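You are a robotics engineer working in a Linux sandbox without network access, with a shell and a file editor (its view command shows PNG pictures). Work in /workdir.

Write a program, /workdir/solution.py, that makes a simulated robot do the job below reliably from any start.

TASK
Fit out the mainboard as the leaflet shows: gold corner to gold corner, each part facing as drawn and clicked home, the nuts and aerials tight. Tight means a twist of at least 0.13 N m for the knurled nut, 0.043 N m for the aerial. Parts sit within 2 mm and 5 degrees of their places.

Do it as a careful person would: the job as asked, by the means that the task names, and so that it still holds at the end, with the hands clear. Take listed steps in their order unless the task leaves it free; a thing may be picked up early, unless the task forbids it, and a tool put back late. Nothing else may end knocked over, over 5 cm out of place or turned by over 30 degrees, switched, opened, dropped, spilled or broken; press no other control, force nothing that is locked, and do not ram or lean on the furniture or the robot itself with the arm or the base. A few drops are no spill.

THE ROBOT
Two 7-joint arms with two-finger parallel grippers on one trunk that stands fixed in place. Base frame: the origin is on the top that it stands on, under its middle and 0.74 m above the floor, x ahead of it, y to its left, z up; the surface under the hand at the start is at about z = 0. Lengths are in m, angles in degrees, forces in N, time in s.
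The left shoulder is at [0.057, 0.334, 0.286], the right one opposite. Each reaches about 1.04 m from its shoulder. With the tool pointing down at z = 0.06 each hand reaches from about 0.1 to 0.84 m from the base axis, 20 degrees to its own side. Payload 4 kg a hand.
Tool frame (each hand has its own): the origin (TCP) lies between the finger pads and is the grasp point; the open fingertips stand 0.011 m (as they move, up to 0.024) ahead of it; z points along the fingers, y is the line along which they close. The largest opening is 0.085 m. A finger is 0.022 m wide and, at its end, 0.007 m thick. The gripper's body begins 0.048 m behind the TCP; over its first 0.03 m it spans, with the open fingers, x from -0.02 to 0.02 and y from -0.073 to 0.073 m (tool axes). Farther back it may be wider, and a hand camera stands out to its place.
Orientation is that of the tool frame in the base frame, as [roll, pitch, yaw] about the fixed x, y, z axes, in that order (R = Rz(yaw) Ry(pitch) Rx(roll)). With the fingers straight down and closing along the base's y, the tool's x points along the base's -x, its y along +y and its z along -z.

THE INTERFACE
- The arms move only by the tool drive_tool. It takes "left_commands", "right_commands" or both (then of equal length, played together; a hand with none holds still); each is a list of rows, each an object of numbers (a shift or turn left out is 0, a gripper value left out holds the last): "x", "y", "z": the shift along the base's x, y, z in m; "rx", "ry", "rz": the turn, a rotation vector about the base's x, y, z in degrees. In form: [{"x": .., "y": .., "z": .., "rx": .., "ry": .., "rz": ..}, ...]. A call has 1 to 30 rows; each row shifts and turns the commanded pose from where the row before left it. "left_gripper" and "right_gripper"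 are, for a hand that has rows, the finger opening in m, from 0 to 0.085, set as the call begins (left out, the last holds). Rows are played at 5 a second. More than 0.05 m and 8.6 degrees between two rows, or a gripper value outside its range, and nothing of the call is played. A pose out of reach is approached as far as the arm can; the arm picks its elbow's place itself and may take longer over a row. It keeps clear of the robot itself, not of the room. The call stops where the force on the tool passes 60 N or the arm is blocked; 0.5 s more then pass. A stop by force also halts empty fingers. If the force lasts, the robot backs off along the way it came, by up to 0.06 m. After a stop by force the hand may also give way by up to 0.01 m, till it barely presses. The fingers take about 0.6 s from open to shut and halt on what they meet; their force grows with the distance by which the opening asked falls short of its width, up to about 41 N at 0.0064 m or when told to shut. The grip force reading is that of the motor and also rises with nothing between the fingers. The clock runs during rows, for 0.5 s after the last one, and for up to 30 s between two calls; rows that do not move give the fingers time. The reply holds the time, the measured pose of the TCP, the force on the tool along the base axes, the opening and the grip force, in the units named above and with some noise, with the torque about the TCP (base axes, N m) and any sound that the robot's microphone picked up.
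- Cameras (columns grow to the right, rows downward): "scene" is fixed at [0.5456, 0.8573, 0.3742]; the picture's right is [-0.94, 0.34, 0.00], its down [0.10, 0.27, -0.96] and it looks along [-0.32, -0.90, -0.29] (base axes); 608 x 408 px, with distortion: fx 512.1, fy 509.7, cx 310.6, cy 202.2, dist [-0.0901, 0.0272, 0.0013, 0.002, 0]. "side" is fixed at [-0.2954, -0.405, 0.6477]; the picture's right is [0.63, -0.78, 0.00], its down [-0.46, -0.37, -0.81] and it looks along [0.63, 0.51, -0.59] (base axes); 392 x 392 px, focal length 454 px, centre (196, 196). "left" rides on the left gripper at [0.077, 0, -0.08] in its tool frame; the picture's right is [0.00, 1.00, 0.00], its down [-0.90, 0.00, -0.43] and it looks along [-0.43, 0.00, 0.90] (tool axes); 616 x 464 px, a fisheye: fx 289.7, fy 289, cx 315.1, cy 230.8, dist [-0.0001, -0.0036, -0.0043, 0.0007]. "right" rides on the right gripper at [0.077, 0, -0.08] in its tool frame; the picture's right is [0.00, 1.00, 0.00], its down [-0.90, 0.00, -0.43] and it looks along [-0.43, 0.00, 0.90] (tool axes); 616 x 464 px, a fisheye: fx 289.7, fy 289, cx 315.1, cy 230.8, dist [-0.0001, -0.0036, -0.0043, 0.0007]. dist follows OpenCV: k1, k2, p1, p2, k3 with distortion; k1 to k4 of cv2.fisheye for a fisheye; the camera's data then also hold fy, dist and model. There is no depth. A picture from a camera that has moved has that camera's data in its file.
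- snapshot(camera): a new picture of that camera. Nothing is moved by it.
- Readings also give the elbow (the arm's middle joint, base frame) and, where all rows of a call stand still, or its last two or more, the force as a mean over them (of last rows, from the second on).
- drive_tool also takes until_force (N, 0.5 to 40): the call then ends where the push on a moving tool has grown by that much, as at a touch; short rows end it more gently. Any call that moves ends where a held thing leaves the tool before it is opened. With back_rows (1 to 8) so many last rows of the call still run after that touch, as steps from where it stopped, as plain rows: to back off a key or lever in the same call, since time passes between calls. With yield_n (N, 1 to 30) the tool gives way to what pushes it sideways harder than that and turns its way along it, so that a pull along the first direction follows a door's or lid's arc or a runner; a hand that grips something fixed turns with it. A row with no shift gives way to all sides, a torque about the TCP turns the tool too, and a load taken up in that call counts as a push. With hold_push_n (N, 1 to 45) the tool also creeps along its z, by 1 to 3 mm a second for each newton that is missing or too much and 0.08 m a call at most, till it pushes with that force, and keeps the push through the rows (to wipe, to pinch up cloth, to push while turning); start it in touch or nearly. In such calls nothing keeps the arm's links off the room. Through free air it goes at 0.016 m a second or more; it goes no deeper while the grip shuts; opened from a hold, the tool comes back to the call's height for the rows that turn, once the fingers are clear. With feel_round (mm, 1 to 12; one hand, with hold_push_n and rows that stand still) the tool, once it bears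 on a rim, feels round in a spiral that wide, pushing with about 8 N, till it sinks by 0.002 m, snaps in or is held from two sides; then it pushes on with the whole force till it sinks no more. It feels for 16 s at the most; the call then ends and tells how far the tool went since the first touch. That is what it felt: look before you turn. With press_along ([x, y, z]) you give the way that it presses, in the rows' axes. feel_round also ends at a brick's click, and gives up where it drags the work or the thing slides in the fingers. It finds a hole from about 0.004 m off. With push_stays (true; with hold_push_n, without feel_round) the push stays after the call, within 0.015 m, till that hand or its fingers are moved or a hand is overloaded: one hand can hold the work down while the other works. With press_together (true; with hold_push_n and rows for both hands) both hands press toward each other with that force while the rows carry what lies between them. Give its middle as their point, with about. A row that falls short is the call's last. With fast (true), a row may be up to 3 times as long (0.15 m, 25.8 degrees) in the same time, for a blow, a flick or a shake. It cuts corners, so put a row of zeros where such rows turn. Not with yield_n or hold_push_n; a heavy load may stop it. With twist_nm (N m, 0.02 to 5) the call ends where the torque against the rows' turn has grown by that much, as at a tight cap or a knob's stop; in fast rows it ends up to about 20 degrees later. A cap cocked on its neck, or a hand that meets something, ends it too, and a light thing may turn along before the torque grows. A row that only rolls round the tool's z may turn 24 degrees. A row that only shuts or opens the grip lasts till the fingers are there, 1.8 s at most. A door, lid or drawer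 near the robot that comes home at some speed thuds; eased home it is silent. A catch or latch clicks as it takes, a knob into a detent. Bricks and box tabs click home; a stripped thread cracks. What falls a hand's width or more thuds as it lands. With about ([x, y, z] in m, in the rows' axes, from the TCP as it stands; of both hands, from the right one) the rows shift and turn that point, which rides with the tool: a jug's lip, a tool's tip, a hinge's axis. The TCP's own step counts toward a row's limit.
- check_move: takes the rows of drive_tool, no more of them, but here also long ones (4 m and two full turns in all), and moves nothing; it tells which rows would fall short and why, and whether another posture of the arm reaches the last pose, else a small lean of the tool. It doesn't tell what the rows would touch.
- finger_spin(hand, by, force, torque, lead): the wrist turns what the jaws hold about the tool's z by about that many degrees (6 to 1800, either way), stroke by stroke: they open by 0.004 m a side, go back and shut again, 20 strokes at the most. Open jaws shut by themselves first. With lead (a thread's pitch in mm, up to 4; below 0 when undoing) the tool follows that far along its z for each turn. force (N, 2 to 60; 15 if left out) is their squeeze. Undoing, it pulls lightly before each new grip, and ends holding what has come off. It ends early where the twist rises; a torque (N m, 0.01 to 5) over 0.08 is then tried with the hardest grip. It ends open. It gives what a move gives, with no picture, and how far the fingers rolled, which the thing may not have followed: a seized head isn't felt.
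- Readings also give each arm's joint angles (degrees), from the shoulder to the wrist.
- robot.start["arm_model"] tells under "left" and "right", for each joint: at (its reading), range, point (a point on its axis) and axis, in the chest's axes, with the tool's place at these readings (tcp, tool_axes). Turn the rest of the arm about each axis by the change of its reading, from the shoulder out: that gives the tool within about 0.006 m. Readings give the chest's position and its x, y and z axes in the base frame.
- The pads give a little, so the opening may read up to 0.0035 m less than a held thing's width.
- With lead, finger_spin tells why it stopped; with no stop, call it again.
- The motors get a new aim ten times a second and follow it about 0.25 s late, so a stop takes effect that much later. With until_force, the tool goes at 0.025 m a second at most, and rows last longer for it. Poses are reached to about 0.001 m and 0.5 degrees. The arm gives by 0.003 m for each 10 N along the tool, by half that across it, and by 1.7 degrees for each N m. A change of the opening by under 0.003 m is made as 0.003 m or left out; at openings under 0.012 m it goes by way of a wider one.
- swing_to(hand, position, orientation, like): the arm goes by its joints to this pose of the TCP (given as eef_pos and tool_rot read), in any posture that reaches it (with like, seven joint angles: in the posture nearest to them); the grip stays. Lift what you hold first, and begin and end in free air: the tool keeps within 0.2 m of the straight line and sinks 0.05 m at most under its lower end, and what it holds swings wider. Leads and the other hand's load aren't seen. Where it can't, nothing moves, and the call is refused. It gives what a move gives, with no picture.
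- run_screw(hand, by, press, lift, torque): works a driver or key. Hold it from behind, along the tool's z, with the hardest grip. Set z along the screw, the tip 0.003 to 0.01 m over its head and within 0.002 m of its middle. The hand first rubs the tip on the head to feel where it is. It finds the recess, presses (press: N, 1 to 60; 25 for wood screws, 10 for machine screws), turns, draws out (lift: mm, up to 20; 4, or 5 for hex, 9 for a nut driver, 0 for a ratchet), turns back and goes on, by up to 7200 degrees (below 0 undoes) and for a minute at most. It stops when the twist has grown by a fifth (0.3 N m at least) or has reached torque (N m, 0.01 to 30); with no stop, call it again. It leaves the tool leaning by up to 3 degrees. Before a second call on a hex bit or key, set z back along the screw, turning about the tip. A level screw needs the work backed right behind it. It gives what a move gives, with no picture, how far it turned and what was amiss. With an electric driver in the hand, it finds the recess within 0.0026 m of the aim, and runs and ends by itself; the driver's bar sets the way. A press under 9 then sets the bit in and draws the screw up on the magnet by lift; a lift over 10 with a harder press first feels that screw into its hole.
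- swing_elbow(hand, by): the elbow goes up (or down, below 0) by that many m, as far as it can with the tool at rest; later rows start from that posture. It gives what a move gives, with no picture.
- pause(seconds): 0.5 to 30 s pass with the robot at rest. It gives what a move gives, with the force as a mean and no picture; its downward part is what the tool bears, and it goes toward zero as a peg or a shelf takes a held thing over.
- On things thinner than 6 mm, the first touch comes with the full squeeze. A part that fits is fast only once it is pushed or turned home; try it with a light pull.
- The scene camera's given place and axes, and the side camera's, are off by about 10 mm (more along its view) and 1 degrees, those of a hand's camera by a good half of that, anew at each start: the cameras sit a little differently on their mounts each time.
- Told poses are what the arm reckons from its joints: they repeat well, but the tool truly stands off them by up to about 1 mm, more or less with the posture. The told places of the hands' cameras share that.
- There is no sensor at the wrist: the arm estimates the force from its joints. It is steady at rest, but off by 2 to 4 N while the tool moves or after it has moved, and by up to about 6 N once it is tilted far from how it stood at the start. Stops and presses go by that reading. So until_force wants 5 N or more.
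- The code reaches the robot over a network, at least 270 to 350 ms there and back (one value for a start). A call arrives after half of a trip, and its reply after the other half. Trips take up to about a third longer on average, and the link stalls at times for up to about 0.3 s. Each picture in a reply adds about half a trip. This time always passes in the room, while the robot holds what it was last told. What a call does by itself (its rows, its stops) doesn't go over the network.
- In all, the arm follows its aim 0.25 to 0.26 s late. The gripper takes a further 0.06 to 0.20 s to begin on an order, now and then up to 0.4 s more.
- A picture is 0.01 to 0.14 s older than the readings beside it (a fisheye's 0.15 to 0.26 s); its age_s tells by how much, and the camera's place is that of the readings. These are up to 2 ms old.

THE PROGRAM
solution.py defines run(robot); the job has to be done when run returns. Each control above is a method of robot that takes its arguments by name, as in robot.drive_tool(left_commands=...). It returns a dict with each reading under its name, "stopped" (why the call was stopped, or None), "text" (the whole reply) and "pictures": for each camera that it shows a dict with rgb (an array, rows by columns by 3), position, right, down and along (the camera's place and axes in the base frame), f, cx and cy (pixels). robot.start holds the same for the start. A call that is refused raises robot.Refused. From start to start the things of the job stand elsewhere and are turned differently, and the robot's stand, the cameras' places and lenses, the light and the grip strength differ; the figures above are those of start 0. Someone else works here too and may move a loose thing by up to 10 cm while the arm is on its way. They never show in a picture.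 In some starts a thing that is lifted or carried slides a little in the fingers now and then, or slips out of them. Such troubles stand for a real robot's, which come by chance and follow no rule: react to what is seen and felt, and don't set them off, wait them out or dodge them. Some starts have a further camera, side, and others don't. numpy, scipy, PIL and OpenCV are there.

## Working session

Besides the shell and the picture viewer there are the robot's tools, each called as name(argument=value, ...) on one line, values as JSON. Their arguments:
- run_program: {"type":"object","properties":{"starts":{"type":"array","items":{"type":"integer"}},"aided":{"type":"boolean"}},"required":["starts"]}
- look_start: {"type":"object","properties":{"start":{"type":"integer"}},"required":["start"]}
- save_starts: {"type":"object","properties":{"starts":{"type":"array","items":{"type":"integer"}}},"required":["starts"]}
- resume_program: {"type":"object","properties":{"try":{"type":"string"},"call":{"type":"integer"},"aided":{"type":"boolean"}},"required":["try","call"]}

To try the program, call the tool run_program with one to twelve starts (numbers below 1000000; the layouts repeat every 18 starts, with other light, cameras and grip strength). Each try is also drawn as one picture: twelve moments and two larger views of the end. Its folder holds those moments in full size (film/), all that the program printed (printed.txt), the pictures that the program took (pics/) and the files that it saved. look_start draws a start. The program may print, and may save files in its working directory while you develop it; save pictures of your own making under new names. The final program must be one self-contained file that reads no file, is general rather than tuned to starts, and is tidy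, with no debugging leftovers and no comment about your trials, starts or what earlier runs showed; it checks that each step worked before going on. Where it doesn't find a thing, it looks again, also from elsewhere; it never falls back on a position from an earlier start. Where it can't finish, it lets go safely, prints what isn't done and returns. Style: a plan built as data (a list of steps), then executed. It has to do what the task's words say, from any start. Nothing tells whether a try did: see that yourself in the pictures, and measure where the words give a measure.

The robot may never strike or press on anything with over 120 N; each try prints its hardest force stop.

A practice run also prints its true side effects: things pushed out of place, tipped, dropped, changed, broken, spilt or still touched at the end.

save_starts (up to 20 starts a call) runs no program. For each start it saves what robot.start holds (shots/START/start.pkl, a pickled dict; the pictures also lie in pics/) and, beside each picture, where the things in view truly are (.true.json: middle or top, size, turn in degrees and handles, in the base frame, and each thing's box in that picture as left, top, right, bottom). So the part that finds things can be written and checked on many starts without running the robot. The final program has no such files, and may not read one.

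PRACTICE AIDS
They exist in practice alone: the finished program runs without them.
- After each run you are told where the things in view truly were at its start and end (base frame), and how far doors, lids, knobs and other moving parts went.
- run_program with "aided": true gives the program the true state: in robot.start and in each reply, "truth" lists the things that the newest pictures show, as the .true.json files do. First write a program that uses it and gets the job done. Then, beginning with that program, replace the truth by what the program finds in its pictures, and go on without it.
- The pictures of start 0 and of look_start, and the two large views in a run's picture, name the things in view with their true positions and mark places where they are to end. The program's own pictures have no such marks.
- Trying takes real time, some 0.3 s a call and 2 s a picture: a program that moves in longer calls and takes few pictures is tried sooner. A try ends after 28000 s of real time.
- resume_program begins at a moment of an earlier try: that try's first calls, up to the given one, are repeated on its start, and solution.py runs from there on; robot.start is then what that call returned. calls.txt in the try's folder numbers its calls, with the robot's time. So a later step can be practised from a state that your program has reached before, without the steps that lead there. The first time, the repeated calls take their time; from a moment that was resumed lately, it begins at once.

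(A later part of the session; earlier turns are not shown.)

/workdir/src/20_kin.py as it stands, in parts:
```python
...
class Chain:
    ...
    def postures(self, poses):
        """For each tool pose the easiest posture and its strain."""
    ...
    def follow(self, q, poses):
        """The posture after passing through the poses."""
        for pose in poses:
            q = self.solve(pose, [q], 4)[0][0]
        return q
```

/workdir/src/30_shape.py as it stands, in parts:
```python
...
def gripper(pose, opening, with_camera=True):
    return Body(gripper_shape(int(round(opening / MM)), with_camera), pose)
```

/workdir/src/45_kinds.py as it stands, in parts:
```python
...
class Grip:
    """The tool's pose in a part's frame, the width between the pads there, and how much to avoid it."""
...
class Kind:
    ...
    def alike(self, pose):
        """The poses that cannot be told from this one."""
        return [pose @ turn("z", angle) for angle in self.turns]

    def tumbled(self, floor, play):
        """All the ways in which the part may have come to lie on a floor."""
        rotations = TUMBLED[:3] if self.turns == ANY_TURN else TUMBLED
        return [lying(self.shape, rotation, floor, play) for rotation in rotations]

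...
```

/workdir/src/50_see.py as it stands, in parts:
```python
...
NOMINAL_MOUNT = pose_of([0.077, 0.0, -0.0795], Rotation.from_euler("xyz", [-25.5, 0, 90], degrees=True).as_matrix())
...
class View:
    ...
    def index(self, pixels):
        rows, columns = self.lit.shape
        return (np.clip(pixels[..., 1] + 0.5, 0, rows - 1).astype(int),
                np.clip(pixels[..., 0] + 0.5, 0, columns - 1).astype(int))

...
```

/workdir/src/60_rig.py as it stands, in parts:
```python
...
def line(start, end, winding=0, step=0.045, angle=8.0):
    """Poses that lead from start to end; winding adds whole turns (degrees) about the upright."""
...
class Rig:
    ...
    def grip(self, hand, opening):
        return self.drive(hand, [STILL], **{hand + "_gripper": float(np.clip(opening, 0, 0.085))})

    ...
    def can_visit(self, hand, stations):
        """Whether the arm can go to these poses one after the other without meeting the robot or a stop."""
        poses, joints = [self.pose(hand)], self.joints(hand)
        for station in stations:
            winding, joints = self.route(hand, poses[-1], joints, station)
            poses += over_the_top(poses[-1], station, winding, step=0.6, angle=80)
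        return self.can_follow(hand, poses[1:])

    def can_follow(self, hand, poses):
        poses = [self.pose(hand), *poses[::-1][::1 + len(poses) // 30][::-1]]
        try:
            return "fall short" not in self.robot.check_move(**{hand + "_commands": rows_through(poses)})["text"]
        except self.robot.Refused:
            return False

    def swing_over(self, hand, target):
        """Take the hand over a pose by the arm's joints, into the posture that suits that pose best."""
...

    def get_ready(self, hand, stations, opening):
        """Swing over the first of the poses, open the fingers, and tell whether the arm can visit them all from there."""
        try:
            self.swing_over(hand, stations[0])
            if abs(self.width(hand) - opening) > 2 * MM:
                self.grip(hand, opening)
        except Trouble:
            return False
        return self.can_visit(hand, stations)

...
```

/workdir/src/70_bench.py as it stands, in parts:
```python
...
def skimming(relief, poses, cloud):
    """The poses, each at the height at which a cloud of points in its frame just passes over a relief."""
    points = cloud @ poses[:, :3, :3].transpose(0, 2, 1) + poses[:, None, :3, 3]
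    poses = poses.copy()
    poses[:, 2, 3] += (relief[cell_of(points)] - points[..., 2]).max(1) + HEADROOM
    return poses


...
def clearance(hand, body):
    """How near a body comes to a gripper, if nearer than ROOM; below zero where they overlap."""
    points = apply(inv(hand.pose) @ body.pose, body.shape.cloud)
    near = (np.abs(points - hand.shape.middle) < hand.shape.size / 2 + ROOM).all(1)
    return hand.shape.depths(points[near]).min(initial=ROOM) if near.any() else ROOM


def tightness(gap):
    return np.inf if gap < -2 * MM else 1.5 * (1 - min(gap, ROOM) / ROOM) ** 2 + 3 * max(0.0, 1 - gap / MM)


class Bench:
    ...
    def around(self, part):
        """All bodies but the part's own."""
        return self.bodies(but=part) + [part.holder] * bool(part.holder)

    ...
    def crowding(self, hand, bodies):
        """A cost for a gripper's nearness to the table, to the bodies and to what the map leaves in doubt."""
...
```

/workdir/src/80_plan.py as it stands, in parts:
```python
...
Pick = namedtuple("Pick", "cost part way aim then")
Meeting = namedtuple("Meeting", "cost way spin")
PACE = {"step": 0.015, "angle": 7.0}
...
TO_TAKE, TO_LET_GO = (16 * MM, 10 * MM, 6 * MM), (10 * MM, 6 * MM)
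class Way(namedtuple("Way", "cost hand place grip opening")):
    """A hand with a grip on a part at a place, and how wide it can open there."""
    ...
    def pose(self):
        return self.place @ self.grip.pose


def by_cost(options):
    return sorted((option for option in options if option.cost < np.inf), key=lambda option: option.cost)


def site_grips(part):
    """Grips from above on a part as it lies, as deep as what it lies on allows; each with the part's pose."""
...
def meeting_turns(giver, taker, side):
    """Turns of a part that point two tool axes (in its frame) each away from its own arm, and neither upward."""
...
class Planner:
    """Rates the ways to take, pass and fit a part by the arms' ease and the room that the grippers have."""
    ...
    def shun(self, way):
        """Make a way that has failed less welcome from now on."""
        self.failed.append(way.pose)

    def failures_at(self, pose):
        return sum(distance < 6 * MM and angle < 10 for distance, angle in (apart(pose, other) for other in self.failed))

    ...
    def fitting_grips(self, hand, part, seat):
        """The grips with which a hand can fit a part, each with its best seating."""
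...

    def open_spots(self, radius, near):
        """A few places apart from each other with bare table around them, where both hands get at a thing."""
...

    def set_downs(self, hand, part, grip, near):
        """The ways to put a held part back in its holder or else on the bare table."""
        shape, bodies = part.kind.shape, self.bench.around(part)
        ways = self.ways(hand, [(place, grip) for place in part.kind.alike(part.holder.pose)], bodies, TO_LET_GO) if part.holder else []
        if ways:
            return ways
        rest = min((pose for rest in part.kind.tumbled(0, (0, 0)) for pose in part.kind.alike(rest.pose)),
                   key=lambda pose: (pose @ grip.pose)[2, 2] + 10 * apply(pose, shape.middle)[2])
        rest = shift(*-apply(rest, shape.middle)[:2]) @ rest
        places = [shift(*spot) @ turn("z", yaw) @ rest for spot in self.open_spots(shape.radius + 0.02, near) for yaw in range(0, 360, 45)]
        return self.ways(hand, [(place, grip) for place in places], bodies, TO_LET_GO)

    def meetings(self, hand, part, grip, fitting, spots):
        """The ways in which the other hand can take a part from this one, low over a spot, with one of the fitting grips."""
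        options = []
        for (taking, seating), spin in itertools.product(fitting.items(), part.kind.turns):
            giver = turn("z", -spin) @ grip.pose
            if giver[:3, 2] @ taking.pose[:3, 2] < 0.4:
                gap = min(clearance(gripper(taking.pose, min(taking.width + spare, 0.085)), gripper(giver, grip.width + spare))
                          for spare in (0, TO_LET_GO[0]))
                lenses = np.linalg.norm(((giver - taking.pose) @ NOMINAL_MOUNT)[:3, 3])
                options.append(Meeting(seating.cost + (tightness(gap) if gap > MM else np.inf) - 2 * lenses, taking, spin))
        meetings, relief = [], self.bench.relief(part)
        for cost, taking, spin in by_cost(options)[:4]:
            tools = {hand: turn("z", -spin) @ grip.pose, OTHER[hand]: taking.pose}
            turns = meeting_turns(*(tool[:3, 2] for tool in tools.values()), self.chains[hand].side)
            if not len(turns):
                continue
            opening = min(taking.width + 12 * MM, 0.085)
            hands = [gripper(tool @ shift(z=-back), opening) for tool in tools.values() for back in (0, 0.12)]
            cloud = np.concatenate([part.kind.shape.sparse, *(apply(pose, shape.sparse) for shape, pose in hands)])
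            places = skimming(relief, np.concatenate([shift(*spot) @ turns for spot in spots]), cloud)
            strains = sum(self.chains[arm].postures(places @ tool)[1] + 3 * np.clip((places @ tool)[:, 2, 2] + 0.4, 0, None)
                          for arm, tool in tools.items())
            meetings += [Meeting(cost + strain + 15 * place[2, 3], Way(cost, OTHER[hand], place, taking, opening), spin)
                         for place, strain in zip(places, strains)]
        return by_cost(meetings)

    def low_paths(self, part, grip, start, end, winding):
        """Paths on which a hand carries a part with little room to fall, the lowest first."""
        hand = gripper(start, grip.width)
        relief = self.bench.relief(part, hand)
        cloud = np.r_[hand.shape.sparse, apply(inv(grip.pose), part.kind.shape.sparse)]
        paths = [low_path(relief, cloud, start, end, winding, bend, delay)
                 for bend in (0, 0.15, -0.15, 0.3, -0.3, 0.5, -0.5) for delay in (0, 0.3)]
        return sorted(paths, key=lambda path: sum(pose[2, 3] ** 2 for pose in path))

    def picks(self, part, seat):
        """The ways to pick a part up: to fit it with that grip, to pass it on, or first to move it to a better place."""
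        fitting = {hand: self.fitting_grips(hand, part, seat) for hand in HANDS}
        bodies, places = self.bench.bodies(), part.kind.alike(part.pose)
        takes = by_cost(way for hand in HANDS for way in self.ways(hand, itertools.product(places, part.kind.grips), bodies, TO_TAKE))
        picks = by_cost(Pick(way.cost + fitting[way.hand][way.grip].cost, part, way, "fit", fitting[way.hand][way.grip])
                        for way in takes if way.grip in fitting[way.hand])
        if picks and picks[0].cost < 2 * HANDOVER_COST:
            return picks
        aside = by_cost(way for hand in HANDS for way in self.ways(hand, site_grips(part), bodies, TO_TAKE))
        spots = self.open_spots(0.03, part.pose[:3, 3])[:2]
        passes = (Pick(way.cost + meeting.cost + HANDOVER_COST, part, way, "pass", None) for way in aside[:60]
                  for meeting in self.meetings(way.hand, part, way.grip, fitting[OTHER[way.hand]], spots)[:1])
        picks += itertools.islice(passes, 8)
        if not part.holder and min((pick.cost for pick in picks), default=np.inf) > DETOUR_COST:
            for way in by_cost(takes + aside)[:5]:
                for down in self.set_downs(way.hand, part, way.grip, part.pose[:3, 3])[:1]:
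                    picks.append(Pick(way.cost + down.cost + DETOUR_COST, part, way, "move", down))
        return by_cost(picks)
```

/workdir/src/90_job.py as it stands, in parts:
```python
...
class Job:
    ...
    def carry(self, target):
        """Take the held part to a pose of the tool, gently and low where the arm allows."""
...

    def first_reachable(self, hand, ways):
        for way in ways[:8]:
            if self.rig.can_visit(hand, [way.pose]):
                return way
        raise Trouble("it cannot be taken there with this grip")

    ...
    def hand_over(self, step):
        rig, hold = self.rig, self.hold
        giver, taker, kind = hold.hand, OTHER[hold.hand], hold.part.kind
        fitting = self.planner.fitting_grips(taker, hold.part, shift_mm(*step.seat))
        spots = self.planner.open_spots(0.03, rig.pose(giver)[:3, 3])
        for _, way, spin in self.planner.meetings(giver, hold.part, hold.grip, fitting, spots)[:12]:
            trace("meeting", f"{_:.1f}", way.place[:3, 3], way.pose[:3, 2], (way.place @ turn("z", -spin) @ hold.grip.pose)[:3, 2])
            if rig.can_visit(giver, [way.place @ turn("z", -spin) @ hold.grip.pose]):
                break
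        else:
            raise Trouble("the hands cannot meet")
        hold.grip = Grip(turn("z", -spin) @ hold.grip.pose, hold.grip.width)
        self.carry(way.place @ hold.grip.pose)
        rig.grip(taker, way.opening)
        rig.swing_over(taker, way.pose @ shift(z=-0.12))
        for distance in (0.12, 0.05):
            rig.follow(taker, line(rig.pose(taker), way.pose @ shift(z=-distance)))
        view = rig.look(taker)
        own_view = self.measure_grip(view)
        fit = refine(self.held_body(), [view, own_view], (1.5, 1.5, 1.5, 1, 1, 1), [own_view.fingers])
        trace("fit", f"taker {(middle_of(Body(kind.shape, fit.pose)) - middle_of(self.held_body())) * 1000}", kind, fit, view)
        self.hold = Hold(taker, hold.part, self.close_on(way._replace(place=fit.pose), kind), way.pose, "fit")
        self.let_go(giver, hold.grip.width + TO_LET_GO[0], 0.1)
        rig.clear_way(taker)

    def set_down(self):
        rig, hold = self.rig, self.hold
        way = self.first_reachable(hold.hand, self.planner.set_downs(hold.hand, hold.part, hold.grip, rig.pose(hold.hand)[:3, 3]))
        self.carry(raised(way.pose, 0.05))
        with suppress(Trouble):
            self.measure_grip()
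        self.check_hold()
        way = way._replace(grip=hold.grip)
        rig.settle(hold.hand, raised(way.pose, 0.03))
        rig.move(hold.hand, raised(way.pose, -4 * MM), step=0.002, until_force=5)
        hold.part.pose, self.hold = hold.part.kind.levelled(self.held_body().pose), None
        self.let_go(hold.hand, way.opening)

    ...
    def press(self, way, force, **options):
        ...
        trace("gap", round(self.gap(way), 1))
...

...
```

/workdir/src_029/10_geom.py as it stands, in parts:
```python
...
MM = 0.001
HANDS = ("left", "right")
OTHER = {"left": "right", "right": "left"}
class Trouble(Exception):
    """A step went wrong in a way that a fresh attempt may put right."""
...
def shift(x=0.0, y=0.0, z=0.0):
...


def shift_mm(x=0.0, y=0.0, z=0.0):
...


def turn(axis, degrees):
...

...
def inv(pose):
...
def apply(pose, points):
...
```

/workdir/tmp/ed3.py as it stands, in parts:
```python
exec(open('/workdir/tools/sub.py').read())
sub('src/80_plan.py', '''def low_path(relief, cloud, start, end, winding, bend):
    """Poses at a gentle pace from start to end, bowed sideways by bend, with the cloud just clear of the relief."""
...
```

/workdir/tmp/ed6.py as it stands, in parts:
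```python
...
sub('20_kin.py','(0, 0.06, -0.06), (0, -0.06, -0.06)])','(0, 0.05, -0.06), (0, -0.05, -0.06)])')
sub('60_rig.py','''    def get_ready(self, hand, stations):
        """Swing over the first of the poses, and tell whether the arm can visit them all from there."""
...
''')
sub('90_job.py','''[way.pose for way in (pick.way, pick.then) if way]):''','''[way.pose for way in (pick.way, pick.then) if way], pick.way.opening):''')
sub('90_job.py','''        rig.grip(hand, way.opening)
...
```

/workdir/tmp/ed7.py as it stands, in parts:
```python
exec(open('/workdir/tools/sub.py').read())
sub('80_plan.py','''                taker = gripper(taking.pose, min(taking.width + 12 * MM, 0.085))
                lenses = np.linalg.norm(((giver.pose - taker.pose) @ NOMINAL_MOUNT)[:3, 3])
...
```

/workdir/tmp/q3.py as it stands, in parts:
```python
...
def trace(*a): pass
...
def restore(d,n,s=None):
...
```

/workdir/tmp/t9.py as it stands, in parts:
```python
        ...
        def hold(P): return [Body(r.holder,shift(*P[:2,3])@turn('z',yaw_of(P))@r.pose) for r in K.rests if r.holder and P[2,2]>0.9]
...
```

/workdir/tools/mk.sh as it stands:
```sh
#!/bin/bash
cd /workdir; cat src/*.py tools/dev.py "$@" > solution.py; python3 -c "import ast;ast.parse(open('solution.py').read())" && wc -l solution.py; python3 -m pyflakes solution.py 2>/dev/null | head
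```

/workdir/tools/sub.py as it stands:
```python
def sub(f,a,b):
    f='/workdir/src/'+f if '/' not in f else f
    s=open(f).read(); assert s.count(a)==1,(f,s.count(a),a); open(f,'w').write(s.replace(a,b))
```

```bash
cd /workdir; grep -v '^  look\|^BOARD\|^FIT held' runs/034_start12/log.txt | cut -c1-190 | awk '/STEP.*74, 33/{f=1} f' | head -90
```

```text
STEP Step(kind='knurled nut', seat=(-62, 74, 33), action='screw', amount=0.18)
PICK knurled nut 16.5 8.7 right 29 [ 0.06 -0.22  0.03] [ 0.7  -0.13 -0.71] pass
    1077 drive r n6  p[234.  -47.7 329.7] q[ 53   3  -5  99   0  78 -33] Fz-1.3 w29.7 
    1082 swing r n0  p[  60.3 -217.7  329.8] q[108   0 -36 120  18 101  23] Fz-1.6 w29.7 
    1085 drive r n8  p[  25.6 -211.7   62.3] q[128  47 -26 134  36  56 -20] Fz-1.5 w29.7 
FIT hover knurled nut v56 s0.44 o0.22 c0.89 at [  89. -223.   10.] err [0.6 0.  0. ] yaw -179 tilt 90/90
    1088 drive r n2  p[  38.9 -214.    49.8] q[130  48 -22 137  38  51 -21] Fz-1.6 w29.7 
    1089 drive r n2  p[  38.7 -212.9   50. ] q[129  48 -22 137  38  51 -20] Fz-2.0 w29.7 
    1091 drive r n2  p[  39.  -214.4   48.8] q[130  49 -22 137  38  51 -21] Fz-0.6 w29.7 
    1092 drive r n2  p[  39.2 -213.1   50. ] q[130  48 -22 137  38  51 -21] Fz-1.2 w29.7 
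    1094 drive r n3 {'until_force': 8} p[  60.8 -218.2   27. ] q[132  52 -16 140  44  43 -25] Fz-1.4 w29.7 
    1095 drive r n2  p[  61.1 -217.7   27.1] q[132  52 -16 140  44  43 -24] Fz-1.9 w29.7 
    1097 drive r n1 {'right_gripper': 0.0} p[  61.1 -217.7   27.1] q[132  52 -16 140  44  43 -24] Fz-2.0 w12.9 
    1099 drive r n6  p[  61.  -217.6   56.6] q[129  46 -20 140  39  48 -20] Fz-2.1 w12.9 
MEETING 2.8 [0.41 0.06 0.15] [ 0.08 -0.92 -0.38] [ 0.08  0.92 -0.38]
MEETING 3.5 [0.41 0.06 0.15] [ 0.13 -0.92 -0.36] [ 0.13  0.92 -0.36]
MEETING 3.5 [0.41 0.06 0.15] [ 0.13 -0.92 -0.36] [ 0.13  0.92 -0.36]
MEETING 3.7 [0.41 0.06 0.12] [-0.57 -0.75 -0.33] [ 0.21  0.92 -0.33]
MEETING 4.1 [0.41 0.06 0.26] [ 0.05 -0.92 -0.38] [ 0.05  0.92 -0.38]
MEETING 4.2 [0.41 0.06 0.27] [ 0.   -0.92 -0.39] [ 0.    0.92 -0.39]
MEETING 4.2 [0.41 0.06 0.27] [ 0.   -0.92 -0.39] [ 0.    0.92 -0.39]
MEETING 4.3 [0.41 0.06 0.13] [-0.46 -0.8  -0.38] [ 0.32  0.87 -0.38]
MEETING 4.3 [0.41 0.06 0.28] [-0.05 -0.92 -0.38] [-0.05  0.92 -0.38]
MEETING 4.4 [0.41 0.06 0.19] [-0.55 -0.76 -0.34] [ 0.23  0.91 -0.34]
MEETING 4.4 [0.41 0.06 0.13] [-0.44 -0.81 -0.38] [ 0.34  0.86 -0.38]
MEETING 4.4 [0.41 0.06 0.29] [-0.08 -0.92 -0.38] [-0.08  0.92 -0.38]
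TROUBLE the hands cannot meet
CARRY 44 [0] [ 6.69  7.57 13.57 16.57 13.56 11.51  9.12  9.12 12.12 10.09 11.98]
    1115 drive r n30  p[358.9  76.5 106.8] q[ 78  41  -2 111  71  48  39] Fz-1.7 w12.0 
    1118 drive r n14  p[474.6 192.7  77.4] q[68 55 -2 82 67 47 61] Fz-2.3 w12.0 
    1122 drive r n2  p[476.4 192.   60.2] q[69 57 -1 82 68 46 59] Fz-1.4 w12.0 
    1123 drive r n2  p[475.2 192.1  61.3] q[69 57 -1 82 68 46 59] Fz-1.7 w12.0 
    1124 drive r n2  p[476.5 191.9  59.6] q[68 57 -1 82 68 46 59] Fz-1.6 w12.0 
    1126 drive r n2  p[476.8 191.9  61. ] q[68 56 -1 82 68 46 59] Fz-1.7 w12.0 
TROUBLE stopped in row 7 (right hand): the held thing left the tool
    1129 drive r n1 {'right_gripper': 0.023} p[476.4 191.4  48.9] q[69 58  0 82 69 45 57] Fz-1.2 w22.8 
    1131 drive r n5  p[441.3 191.6  84.6] q[71 53 -2 85 66 49 58] Fz-2.8 w22.8 
    1133 drive r n7  p[441.3 190.9 330.1] q[ 67  36 -10  70  53  70  89] Fz-1.4 w22.8 
    1144 swing r n0  p[ 281.1 -124.3  330.1] q[  58   -1   16  103    0   78 -102] Fz-1.5 w22.8 
    1146 drive r n1 {'right_gripper': 0.085} p[ 281.2 -124.3  330.1] q[  58   -1   16  103    0   78 -102] Fz-1.6 w85.2 
    1148 drive r n5  p[ 280.5 -124.7  222.6] q[  57    5   15  118   -1   57 -102] Fz-0.9 w85.2 
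    1157 swing r n0  p[280.8 -98.4 222.3] q[ 74   8  32 116  -5  57  20] Fz-2.0 w85.2 
    1158 drive r n3  p[280.8 -98.4 223.8] q[ 74   8  32 116  -5  58  20] Fz-1.6 w85.2 
    1162 drive r n4  p[280.6 -98.9 329.8] q[ 75   1  30 102   0  78  15] Fz-1.5 w85.2 
    1167 swing r n0  p[ 299.5 -560.3  360.1] q[-4  2 42 95 -2 84  7] Fz-0.6 w85.2 
    1170 swing l n0  p[429.5 359.7 259.4] q[ 26  13  39 104  -9  67  15] Fz0.2 w22.8 
    1171 drive l n1 {'left_gripper': 0.085} p[429.8 359.8 259.6] q[ 26  13  39 104  -9  67  15] Fz-0.7 w85.2 
    1173 drive l n3  p[429.8 359.8 259.7] q[ 26  13  39 104  -9  67  15] Fz-0.6 w85.2 
AGAIN 60 0
    1178 swing l n0  p[449.2  79.2 260.1] q[41 23 12 86 -5 71 32] Fz-1.3 w85.2 
    1179 drive l n3  p[450.6  80.8 260. ] q[41 23 12 86 -5 71 32] Fz-1.6 w85.2 
AGAIN 61 2
    1183 drive l n3  p[450.2  80.8 330.4] q[41 21 12 77 -4 83 31] Fz-0.2 w85.2 
    1186 swing l n0  p[283.5 -93.4 330.6] q[ 45  26 -29  72  12  85  72] Fz0.5 w85.2 
    1188 drive l n5  p[282.5 -93.1 197.8] q[ 45  32 -27  89  15  64  68] Fz-0.5 w85.2 
AGAIN 62 4
    1192 drive l n4  p[282.4 -92.7 330.4] q[ 44  26 -30  72  12  85  72] Fz-0.6 w85.2 
    1196 swing l n0  p[299.9 560.2 360.5] q[-12   2  34  95  -1  83   6] Fz-1.6 w85.2 
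    1202 swing r n0  p[ 266.3 -103.4  329.7] q[ 42   0  -6 102   0  77 -81] Fz-1.3 w85.2 
    1204 drive r n5  p[ 265.9 -103.6  203.3] q[ 41   8  -6 119   1  53 -82] Fz-0.3 w85.2 
AGAIN 63 12
    1212 drive r n4  p[ 265.9 -103.9  329.5] q[ 40   0  -7 102   0  78 -80] Fz-2.0 w85.2 
    1217 swing r n0  p[ 299.8 -559.9  360.3] q[-10   2  36  95  -2  84   6] Fz-1.6 w85.2 
    1224 swing l n0  p[481.2 176.1 329.9] q[ 10  20 -15  79   5  82 126] Fz-1.3 w85.2 
    1227 drive l n7  p[480.  176.9 103.8] q[ 12  34 -12 103  10  45 121] Fz0.0 w85.2 
    1230 drive l n4  p[480.5 177.  210.2] q[ 10  25 -15  94   7  62 123] Fz-1.1 w85.2 
    1237 swing l n0  p[507.3 176.2 210.2] q[20 27  2 90 -1 64 12] Fz0.8 w85.2 
    1239 drive l n5  p[506.1 177.  103.6] q[20 35  2 98 -1 47 12] Fz-0.5 w85.2 
FIND knurled nut v[64, 65] guess 0.52 close 0.54 o0.32 c0.79 at [494. 184.  10.] err [-0.8 -0.   0.8] yaw -132 tilt 79/78
FOUND knurled nut 9s at [494. 184.  10.] err [-0.8 -0.1  0.8] yaw -96 tilt 79/78
PICK knurled nut 8.2 0.4 left 29 [0.48 0.18 0.03] [ 0. -0. -1.] pass
    1252 drive l n7  p[506.9 177.1 330.1] q[20 22  2 74  0 84 12] Fz-0.7 w85.2 
    1259 swing l n0  p[483.8 180.8 329.7] q[  5  21 -22  78   8  82 138] Fz-0.5 w85.2 
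    1261 drive l n1 {'left_gripper': 0.029} p[483.8 180.7 329.7] q[  5  21 -22  78   8  82 138] Fz-0.5 w29.1 
    1264 drive l n7  p[483.8 181.1  77.3] q[  8  37 -16 103  15  42 132] Fz-1.3 w29.1 
FIT hover knurled nut v66 s0.51 o0.31 c0.85 at [494. 184.  10.] err [-1.   0.2  0.8] yaw -97 tilt 79/78
    1267 drive l n2  p[483.2 181.2  58.2] q[  9  39 -16 105  16  38 131] Fz-1.1 w29.1 
    1268 drive l n2  p[483.9 181.5  59. ] q[  8  39 -16 104  16  39 131] Fz-1.4 w29.1 
    1270 drive l n2  p[482.9 181.4  58.2] q[  9  39 -16 105  16  38 131] Fz0.3 w29.1 
    1271 drive l n2  p[484.1 181.6  59.1] q[  8  39 -16 104  16  39 131] Fz1.7 w29.1 
    1273 drive l n3 {'until_force': 8} p[482.7 181.1  26. ] q[ 10  43 -14 106  18  34 129] Fz-0.3 w29.1 
    1275 drive l n2  p[484.  180.8  27.5] q[ 10  43 -14 106  18  34 130] Fz-0.2 w29.1 
    1276 drive l n2  p[484.  181.8  26.7] q[  9  43 -15 105  18  34 130] Fz1.8 w29.1 
    1277 drive l n2  p[483.4 181.5  26.7] q[  9  43 -15 106  18  34 130] Fz1.1 w29.1 
    1278 drive l n2  p[483.5 181.1  26.1] q[ 10  43 -14 106  18  34 129] Fz-0.5 w29.1 
    1280 drive l n1 {'left_gripper': 0.0} p[483.5 181.2  26. ] q[ 10  43 -14 105  18  35 129] Fz-1.4 w12.9 
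    1282 drive l n6  p[483.8 181.2  56.2] q[  9  40 -16 104  17  39 130] Fz-2.4 w12.3 
MEETING 2.8 [0.41 0.06 0.09] [ 0.51  0.47 -0.72] [-0.03 -0.69 -0.72]
CARRY 41 [0] [ 6.58  6.54  6.64  9.31 15.31 21.31 20.04 14.04 12.54 12.06 10.69]
    1290 drive l n30  p[387.6 132.1 125.4] q[ 30  41  25  97 -34  78  11] Fz-0.6 w12.3 
```

```bash
cd /workdir && grep -v '^    \|^  look\|^BOARD\|^FIT held' runs/034_start15/log.txt | cut -c1-190 | awk '/STEP.*memory/{f=1} f' | head -40; grep -h "^PICK mem" runs/03[14]_*/log.txt
```

```text
STEP Step(kind='memory module', seat=(0, 12, 20), action='click', amount=30)
PICK memory module 2.2 2.0 left 23 [0.29 0.22 0.05] [ 0. -0. -1.] fit
FIT hover memory module v66 s0.68 o0.55 c0.86 at [293. 225.  22.] err [-0.4  1.2 -0.9] yaw 0 tilt 0/2
CARRY 18 [0] [8.15 8.15 9.1  9.1  9.87]
GAP 1.4 (0.4)
GAP 0.2
FIT home [ 0.04 -0.7   0.79 -1.36 -0.06  0.09] memory module v69 s0.67 o0.59 c0.77 at [247.  50.  38.] err [-1.1  0.2  1.2] yaw 0 tilt 1/0
STEP Step(kind='memory module', seat=(25, 12, 20), action='click', amount=30)
PICK memory module 14.4 7.6 right 23 [0.32 0.27 0.05] [-0.45 -0.   -0.89] fit
TROUBLE no hand can take it
AGAIN 72 1
AGAIN 73 7
AGAIN 74 12
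AGAIN 75 15
FIND memory module v[76, 77] guess 0.50 close 0.49 o0.46 c0.61 at [292. 265.  23.] err [-0.9 -0.7 -0.3] yaw 0 tilt 3/2
FOUND memory module 12s at [292. 265.  23.] err [-0.8 -0.7  0.1] yaw 0 tilt 0/2
PICK memory module 15.5 8.6 right 23 [0.32 0.27 0.05] [-0.45 -0.   -0.89] fit
PICK memory module 24.4 18.8 right 23 [0.32 0.27 0.05] [-0.45 -0.   -0.89] fit
TROUBLE no hand can take it
AGAIN 80 1
AGAIN 81 7
AGAIN 82 13
AGAIN 83 15
FIND memory module v[84, 85] guess 0.56 close 0.49 o0.44 c0.63 at [293. 265.  23.] err [-0.3 -0.6  0.1] yaw 0 tilt 3/2
FOUND memory module 11s at [293. 265.  23.] err [-0.3 -0.6  0.3] yaw 0 tilt 0/2
PICK memory module 16.3 9.5 right 23 [0.32 0.27 0.05] [-0.45 -0.   -0.89] fit
TROUBLE no hand can take it
AGAIN 88 1
AGAIN 89 7
AGAIN 90 12
AGAIN 91 15
FIND memory module v[92, 93] guess 0.50 close 0.49 o0.46 c0.61 at [292. 266.  23.] err [-1.  -0.4 -0.4] yaw 0 tilt 3/2
FOUND memory module 12s at [292. 266.  23.] err [-0.8 -0.4  0.1] yaw 0 tilt 0/2
PICK memory module 17.5 10.7 right 23 [0.32 0.27 0.05] [-0.45 -0.   -0.89] fit
TROUBLE no hand can take it
AGAIN 96 1
AGAIN 97 7
AGAIN 98 13
AGAIN 99 15
FIND memory module v[100, 101] guess 0.55 close 0.53 o0.56 c0.70 at [292. 266.  22.] err [-0.8  0.2 -1.3] yaw -0 tilt 0/2
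PICK memory module 2.4 2.0 left 23 [0.29 0.22 0.05] [ 0. -0. -1.] fit
PICK memory module 10.7 4.4 left 23 [0.32 0.27 0.05] [-0.45 -0.   -0.89] fit
PICK memory module 2.1 2.0 left 23 [0.29 0.22 0.05] [ 0. -0. -1.] fit
PICK memory module 8.8 4.6 left 23 [0.31 0.27 0.05] [-0.45  0.   -0.89] fit
PICK memory module 1.2 0.5 left 23 [0.29 0.12 0.05] [ 0. -0. -1.] fit
PICK memory module 8.9 4.1 left 23 [0.32 0.17 0.05] [-0.45 -0.   -0.89] fit
PICK memory module 2.2 2.0 left 23 [0.29 0.22 0.05] [ 0. -0. -1.] fit
PICK memory module 14.4 7.6 right 23 [0.32 0.27 0.05] [-0.45 -0.   -0.89] fit
PICK memory module 15.5 8.6 right 23 [0.32 0.27 0.05] [-0.45 -0.   -0.89] fit
PICK memory module 24.4 18.8 right 23 [0.32 0.27 0.05] [-0.45 -0.   -0.89] fit
PICK memory module 16.3 9.5 right 23 [0.32 0.27 0.05] [-0.45 -0.   -0.89] fit
PICK memory module 17.5 10.7 right 23 [0.32 0.27 0.05] [-0.45 -0.   -0.89] fit
PICK memory module 18.5 11.7 right 23 [0.31 0.27 0.05] [-0.45 -0.   -0.89] fit
PICK memory module 19.5 12.7 right 23 [0.32 0.27 0.05] [-0.45 -0.   -0.89] fit
PICK memory module 20.4 13.6 right 23 [0.32 0.27 0.05] [-0.45 -0.   -0.89] fit
PICK memory module 2.2 2.0 left 23 [0.29 0.22 0.05] [ 0. -0. -1.] fit
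PICK memory module 8.8 4.6 left 23 [0.31 0.27 0.05] [-0.45  0.   -0.89] fit
PICK memory module 3.5 2.4 left 23 [0.25 0.27 0.05] [-0.24  0.   -0.97] fit
PICK memory module 8.6 4.6 left 23 [0.27 0.32 0.05] [-0.45  0.   -0.89] fit
```

```bash
cd /workdir && grep -v '^  look\|^BOARD\|^FIT held' runs/034_start12/log.txt | cut -c1-190 | awk '/STEP.*74, 33/{f=1} f' | sed -n '91,125p'; cat > tmp/q4.py <<'EOF'
exec(open('tmp/q3.py').read().split("if __name__")[0])
b,p,L=restore('runs/034_start15',72); pl=Planner(b); p.pose=p.was.pose; seat=shift_mm(25,12,20)
for hand in HANDS:
  for g in p.kind.grips:
    out=[]
    for place,bodies,op in ((p.pose,b.bodies(),6),(b.board@seat,b.around(p),6)):
        T=place@g.pose; h=gripper(T,g.width+op*MM)
        out.append(f"st {b.rig.chains[hand].postures(T)[1][0]:.1f} cr {b.crowding(h,bodies):.1f} cl {min(clearance(h,x) for x in bodies)*1000:.1f}")
    T=p.pose@g.pose
    if hand=='left' and abs(g.pose[1,3]+g.pose[1,2]*0.02)<0.008: print(hand,g.pose[:3,3]*1000,T[:3,2],T[:3,0],' | '.join(out))
EOF
python3 tmp/q4.py
```

```text
    1294 drive l n11  p[406.4  75.4 106.7] q[ 24  38  24 124 -78  60   4] Fz-3.1 w12.3 
    1296 drive r n1 {'right_gripper': 0.032} p[ 300.  -559.7  360.2] q[-10   2  36  95  -2  83   6] Fz-1.8 w32.1 
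    1306 swing r n0  p[326.1 -11.9 329.4] q[  34  -10  -19  128   14   20 -172] Fz-2.1 w32.1 
    1309 drive r n3  p[326.  -12.  208.6] q[ -81  -10 -126  142   18  -13 -176] Fz-2.4 w32.1 
    1311 drive r n2  p[361.1  21.8 156.4] q[-104  -24 -147  140   17  -26 -176] Fz-2.5 w32.1 
FIT taker [-0.48 -1.09 -0.19] knurled nut v67 s0.48 o0.28 c0.81 at [400.  56. 102.] err [-0.3  0.3 -0.4] yaw 74 tilt 43/42
    1316 drive r n2  p[370.1  27.8 145.5] q[-108  -26 -151  138   17  -26 -176] Fz-2.8 w32.1 
    1317 drive r n2  p[370.   29.  144.6] q[-108  -26 -151  138   17  -26 -176] Fz-2.1 w32.1 
    1318 drive r n2  p[369.   29.1 144.5] q[-108  -26 -151  138   17  -26 -176] Fz-1.7 w32.1 
    1320 drive r n2  p[370.4  27.8 144.5] q[-108  -26 -151  138   17  -27 -176] Fz-1.5 w32.1 
    1322 drive r n3 {'until_force': 8} p[385.2  43.9 121.4] q[-111  -32 -154  136   16  -29 -176] Fz-1.7 w32.1 
    1324 drive r n2  p[386.2  43.8 121.8] q[-112  -32 -154  136   16  -29 -176] Fz-1.7 w32.1 
    1325 drive r n2  p[386.1  43.5 121.3] q[-111  -32 -154  135   16  -29 -176] Fz-1.7 w32.1 
    1326 drive r n2  p[385.8  43.2 120.9] q[-112  -32 -154  136   16  -30 -176] Fz-1.5 w32.1 
    1327 drive r n2  p[386.2  43.3 122. ] q[-112  -32 -154  136   16  -29 -176] Fz-2.0 w32.1 
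    1329 drive r n1 {'right_gripper': 0.0} p[385.4  43.4 121.9] q[-111  -32 -153  136   16  -30 -176] Fz-1.8 w19.5 
    1330 drive l n1 {'left_gripper': 0.023} p[406.5  75.4 107. ] q[ 23  38  24 124 -78  60   4] Fz-1.2 w23.7 
    1332 drive l n8  p[410.8 145.1 179.2] q[ 18  28  31 120 -62  69  -4] Fz-2.9 w23.7 
    1334 drive l n5  p[410.9 144.6 330.1] q[ 22  12  32 107 -50  81 -31] Fz-3.0 w23.7 
    1338 swing l n0  p[299.6 560.4 359.9] q[-1  2 45 95 -1 83  6] Fz-0.5 w23.7 
TROUBLE it cannot be taken there with this grip
TROUBLE it cannot be taken there with this grip
TROUBLE it cannot be taken there with this grip
TROUBLE it cannot be taken there with this grip
TROUBLE it cannot be taken there with this grip
    1366 drive r n6  p[385.7  44.  330.6] q[-102   -2 -149  117    8   18 -163] Fz-4.8 w19.5 
left [ 0.    0.   40.96] [ 0. -0. -1.] [1. 0. 0.] st inf cr inf cl -19.2 | st 1.0 cr 1.1 cl 1.2
left [ 0.   -5.8  42.91] [ 0.24  0.   -0.97] [0.97 0.   0.24] st inf cr inf cl -18.2 | st 1.7 cr 1.1 cl 1.2
left [ 0.    5.8  42.91] [-0.24 -0.   -0.97] [ 0.97  0.   -0.24] st 0.2 cr inf cl -15.5 | st 1.5 cr 1.1 cl 1.2
left [  0.   -10.88  43.34] [ 0.45  0.   -0.89] [0.89 0.   0.45] st inf cr inf cl -17.6 | st 2.4 cr 1.1 cl 1.1
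left [ 0.   10.88 43.34] [-0.45 -0.   -0.89] [ 0.89  0.   -0.45] st 0.0 cr inf cl -5.2 | st inf cr 1.1 cl 1.2
left [  0.   -14.75  42.65] [ 0.62  0.   -0.79] [0.79 0.   0.62] st inf cr inf cl -19.2 | st 3.0 cr 1.1 cl 1.0
left [ 0.   14.75 42.65] [-0.62 -0.   -0.79] [ 0.79  0.   -0.62] st 0.0 cr inf cl -11.0 | st inf cr 1.1 cl 1.1
left [ 0.    0.   40.96] [ 0. -0. -1.] [-1. -0. -0.] st inf cr inf cl -19.2 | st 0.0 cr 1.1 cl 1.2
left [ 0.   -5.8  42.91] [ 0.24  0.   -0.97] [-0.97 -0.   -0.24] st inf cr inf cl -18.2 | st 0.3 cr 1.1 cl 1.2
left [ 0.    5.8  42.91] [-0.24 -0.   -0.97] [-0.97 -0.    0.24] st 0.6 cr inf cl -15.5 | st 1.1 cr 1.1 cl 1.2
left [  0.   -10.88  43.34] [ 0.45  0.   -0.89] [-0.89 -0.   -0.45] st inf cr inf cl -17.6 | st 0.8 cr 1.1 cl 1.1
left [ 0.   10.88 43.34] [-0.45 -0.   -0.89] [-0.89 -0.    0.45] st 0.8 cr inf cl -5.2 | st inf cr 1.1 cl 1.2
left [  0.   -14.75  42.65] [ 0.62  0.   -0.79] [-0.79 -0.   -0.62] st inf cr inf cl -19.2 | st 1.3 cr 1.1 cl 1.0
left [ 0.   14.75 42.65] [-0.62 -0.   -0.79] [-0.79 -0.    0.62] st 1.2 cr 2.1 cl 1.0 | st inf cr 1.1 cl 1.1
```

```bash
cd /workdir && cat > tmp/ed8.py <<'EOF'
exec(open('/workdir/tools/sub.py').read())
sub('60_rig.py','''    def get_ready(self, hand, stations, opening):
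        """Swing over the first of the poses, open the fingers, and tell whether the arm can visit them all from there."""
        try:
            self.swing_over(hand, stations[0])
            if abs(''','''    def get_ready(self, hand, stations, opening=None):
        """Swing over the first of the poses, set the fingers, and tell whether the arm can visit them all from there."""
        try:
            self.swing_over(hand, stations[0])
            if opening and abs(''')
sub('80_plan.py','Meeting = namedtuple("Meeting", "cost way spin")','Meeting = namedtuple("Meeting", "cost pose taker")')
s=open('src/80_plan.py').read()
a=s.index('    def set_downs('); b=s.index('    def low_paths(')
s=s[:a]+'''    def set_downs(self, hand, part, grip, near):
        """The ways to put a held part in an empty holder of its kind or else on the bare table."""
        shape, bodies = part.kind.shape, self.bench.around(part)
        places = [place for other in self.bench.parts if other.kind is part.kind and other.holder and other.pose is None
                  for place in part.kind.alike(other.holder.pose)]
        ways = self.ways(hand, [(place, grip) for place in places], bodies, TO_LET_GO)
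        if ways:
            return ways
        rest = min((pose for rest in part.kind.tumbled(0, (0, 0)) for pose in part.kind.alike(rest.pose)),
                   key=lambda pose: (pose @ grip.pose)[2, 2] + 10 * apply(pose, shape.middle)[2])
        rest = shift(*-apply(rest, shape.middle)[:2]) @ rest
        places = [shift(*spot) @ turn("z", yaw) @ rest for spot in self.open_spots(shape.radius + 0.02, near) for yaw in range(0, 360, 45)]
        return self.ways(hand, [(place, grip) for place in places], bodies, TO_LET_GO)

    def meetings(self, hand, part, grip, fitting, spots):
        """Where this hand can hold a part, low over a spot, for the other to take it with one of the fitting grips."""
        pairs = []
        for (taking, seating), spin in itertools.product(fitting.items(), part.kind.turns):
            giving = turn("z", spin) @ grip.pose
            if giving[:3, 2] @ taking.pose[:3, 2] < 0.4:
                gap = min(clearance(gripper(taking.pose, min(taking.width + spare, 0.085)), gripper(giving, grip.width + spare))
                          for spare in (0, TO_LET_GO[0]))
                lenses = np.linalg.norm(((giving - taking.pose) @ NOMINAL_MOUNT)[:3, 3])
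                pairs.append(Meeting(seating.cost + (tightness(gap) if gap > MM else np.inf) - 2 * lenses, giving, taking))
        meetings, relief = [], self.bench.relief(part)
        for cost, giving, taking in by_cost(pairs)[:4]:
            turns = meeting_turns(giving[:3, 2], taking.pose[:3, 2], self.chains[hand].side)
            if not len(turns):
                continue
            opening = min(taking.width + 12 * MM, 0.085)
            tools = [(arm, tool @ shift(z=-back)) for arm, tool in ((hand, giving), (OTHER[hand], taking.pose)) for back in (0, 0.12)]
            cloud = np.concatenate([part.kind.shape.sparse, *(apply(tool, gripper(tool, opening).shape.sparse) for _, tool in tools)])
            places = skimming(relief, np.concatenate([shift(*spot) @ turns for spot in spots]), cloud)
            strains = sum(self.chains[arm].postures(places @ tool)[1] + 3 * np.clip((places @ tool)[:, 2, 2] + 0.4, 0, None)
                          for arm, tool in tools) / 2
            meetings += [Meeting(cost + strain + 15 * place[2, 3] + 3 * self.failures_at(place @ taking.pose), place @ giving,
                                 Way(cost, OTHER[hand], place, taking, opening)) for place, strain in zip(places, strains) if strain < np.inf]
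        return by_cost(meetings)

'''+s[b:]
open('src/80_plan.py','w').write(s)
sub('80_plan.py','''        if not part.holder and min((pick''','''        if min((pick''')
sub('90_job.py','''    def first_reachable(self, hand, ways):
        for way in ways[:8]:
            if self.rig.can_visit(hand, [way.pose]):
                return way
''','''    def first_reachable(self, hand, options):
        """The first option whose pose the arm gets to as it stands, or else after a change of posture."""
        for check, option in itertools.product((self.rig.can_visit, self.rig.get_ready), options[:8]):
            if check(hand, [option.pose]):
                return option
''')
s=open('src/90_job.py').read()
a=s.index('        for _, way, spin in self.planner.meetings('); b=s.index('        rig.grip(taker, way.opening)')
s=s[:a]+'''        _, pose, way = self.first_reachable(giver, self.planner.meetings(giver, hold.part, hold.grip, fitting, spots))
        trace("meeting", f"{_:.1f}", way.place[:3, 3], way.pose[:3, 2], pose[:3, 2])
        hold.grip = Grip(inv(way.place) @ pose, hold.grip.width)
        self.planner.shun(way)
        self.carry(pose)
'''+s[b:]
open('src/90_job.py','w').write(s)
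EOF
python3 tmp/ed8.py; cat > tmp/q4.py <<'EOF'
exec(open('tmp/q3.py').read().split("if __name__")[0])
b,p,L=restore('runs/034_start15',72); pl=Planner(b); p.pose=p.was.pose; seat=shift_mm(25,12,20)
t=time.time()
for k in pl.picks(p,seat)[:10]: print(f'{k.cost:.1f}',k.way.hand,k.way.pose[:3,3],k.way.pose[:3,2],k.way.pose[:3,0],k.aim, k.then and k.then.place[:3,3])
print(time.time()-t)
aside = by_cost(way for hand in HANDS for way in pl.ways(hand, site_grips(p), b.bodies(), TO_TAKE))
fit=pl.fitting_grips('right',p,seat); print(len(fit), pl.open_spots(0.03,p.pose[:3,3]))
for w in aside[:8]:
    print(f'{w.cost:.1f}',w.hand,w.grip.pose[:3,3]*1000,w.pose[:3,2],[ (round(float(w.grip.pose[:3,2]@t.pose[:3,2]),2),round(1000*clearance(gripper(t.pose,t.width),gripper(w.grip.pose,w.grip.width)))) for t in fit if w.grip.pose[:3,2]@t.pose[:3,2]<0.6][:6])
EOF
python3 tmp/q4.py
```

```text
14.4 right [0.32 0.27 0.05] [-0.45 -0.   -0.89] [-0.89 -0.    0.45] fit [0.27 0.05 0.02]
19.7 left [0.32 0.27 0.05] [-0.45 -0.   -0.89] [-0.89 -0.    0.45] move [0.29 0.22 0.01]
19.9 left [0.31 0.27 0.05] [-0.62 -0.   -0.79] [-0.79 -0.    0.62] move [0.29 0.22 0.01]
20.8 left [0.32 0.27 0.05] [-0.62 -0.   -0.79] [-0.79 -0.    0.62] move [0.29 0.22 0.01]
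25.0 right [0.32 0.27 0.05] [-0.45 -0.   -0.89] [-0.89 -0.    0.45] move [0.29 0.22 0.01]
1.843703031539917
42 [array([ 0.38, -0.16]), array([ 0.28, -0.16]), array([ 0.44, -0.22])]
```

```bash
cd /workdir && cat > tmp/ed9.py <<'EOF'
exec(open('/workdir/tools/sub.py').read())
sub('90_job.py','''        self.planner.shun(way)
        self.carry(pose)
        rig.grip(taker, way.opening)
        rig.swing_over(taker, way.pose @ shift(z=-0.12))
        for distance in (0.12, 0.05):
            rig.follow(taker, line(rig.pose(taker), way.pose @ shift(z=-distance)))
''','''        self.carry(pose)
        stations = [way.pose @ shift(z=-distance) for distance in (0.12, 0.05, 0)]
        if not (rig.get_ready(taker, stations[:1], way.opening) and rig.can_follow(taker, stations)):
            self.planner.shun(way)
            raise Trouble("the hands cannot meet")
        for station in stations[:2]:
            rig.follow(taker, line(rig.pose(taker), station))
''')
sub('90_job.py','''        hold.part.pose, self.hold = hold.part.kind.levelled''','''        if hold.part.holder and way.place[2, 2] > 0.9 and self.gap(way) > 3:
            self.press(way, 8, feel_round=3)
        hold.part.pose, self.hold = hold.part.kind.levelled''')
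EOF
python3 tmp/ed9.py; bash tools/mk.sh tools/drop.py
```

```text
2052 solution.py
```

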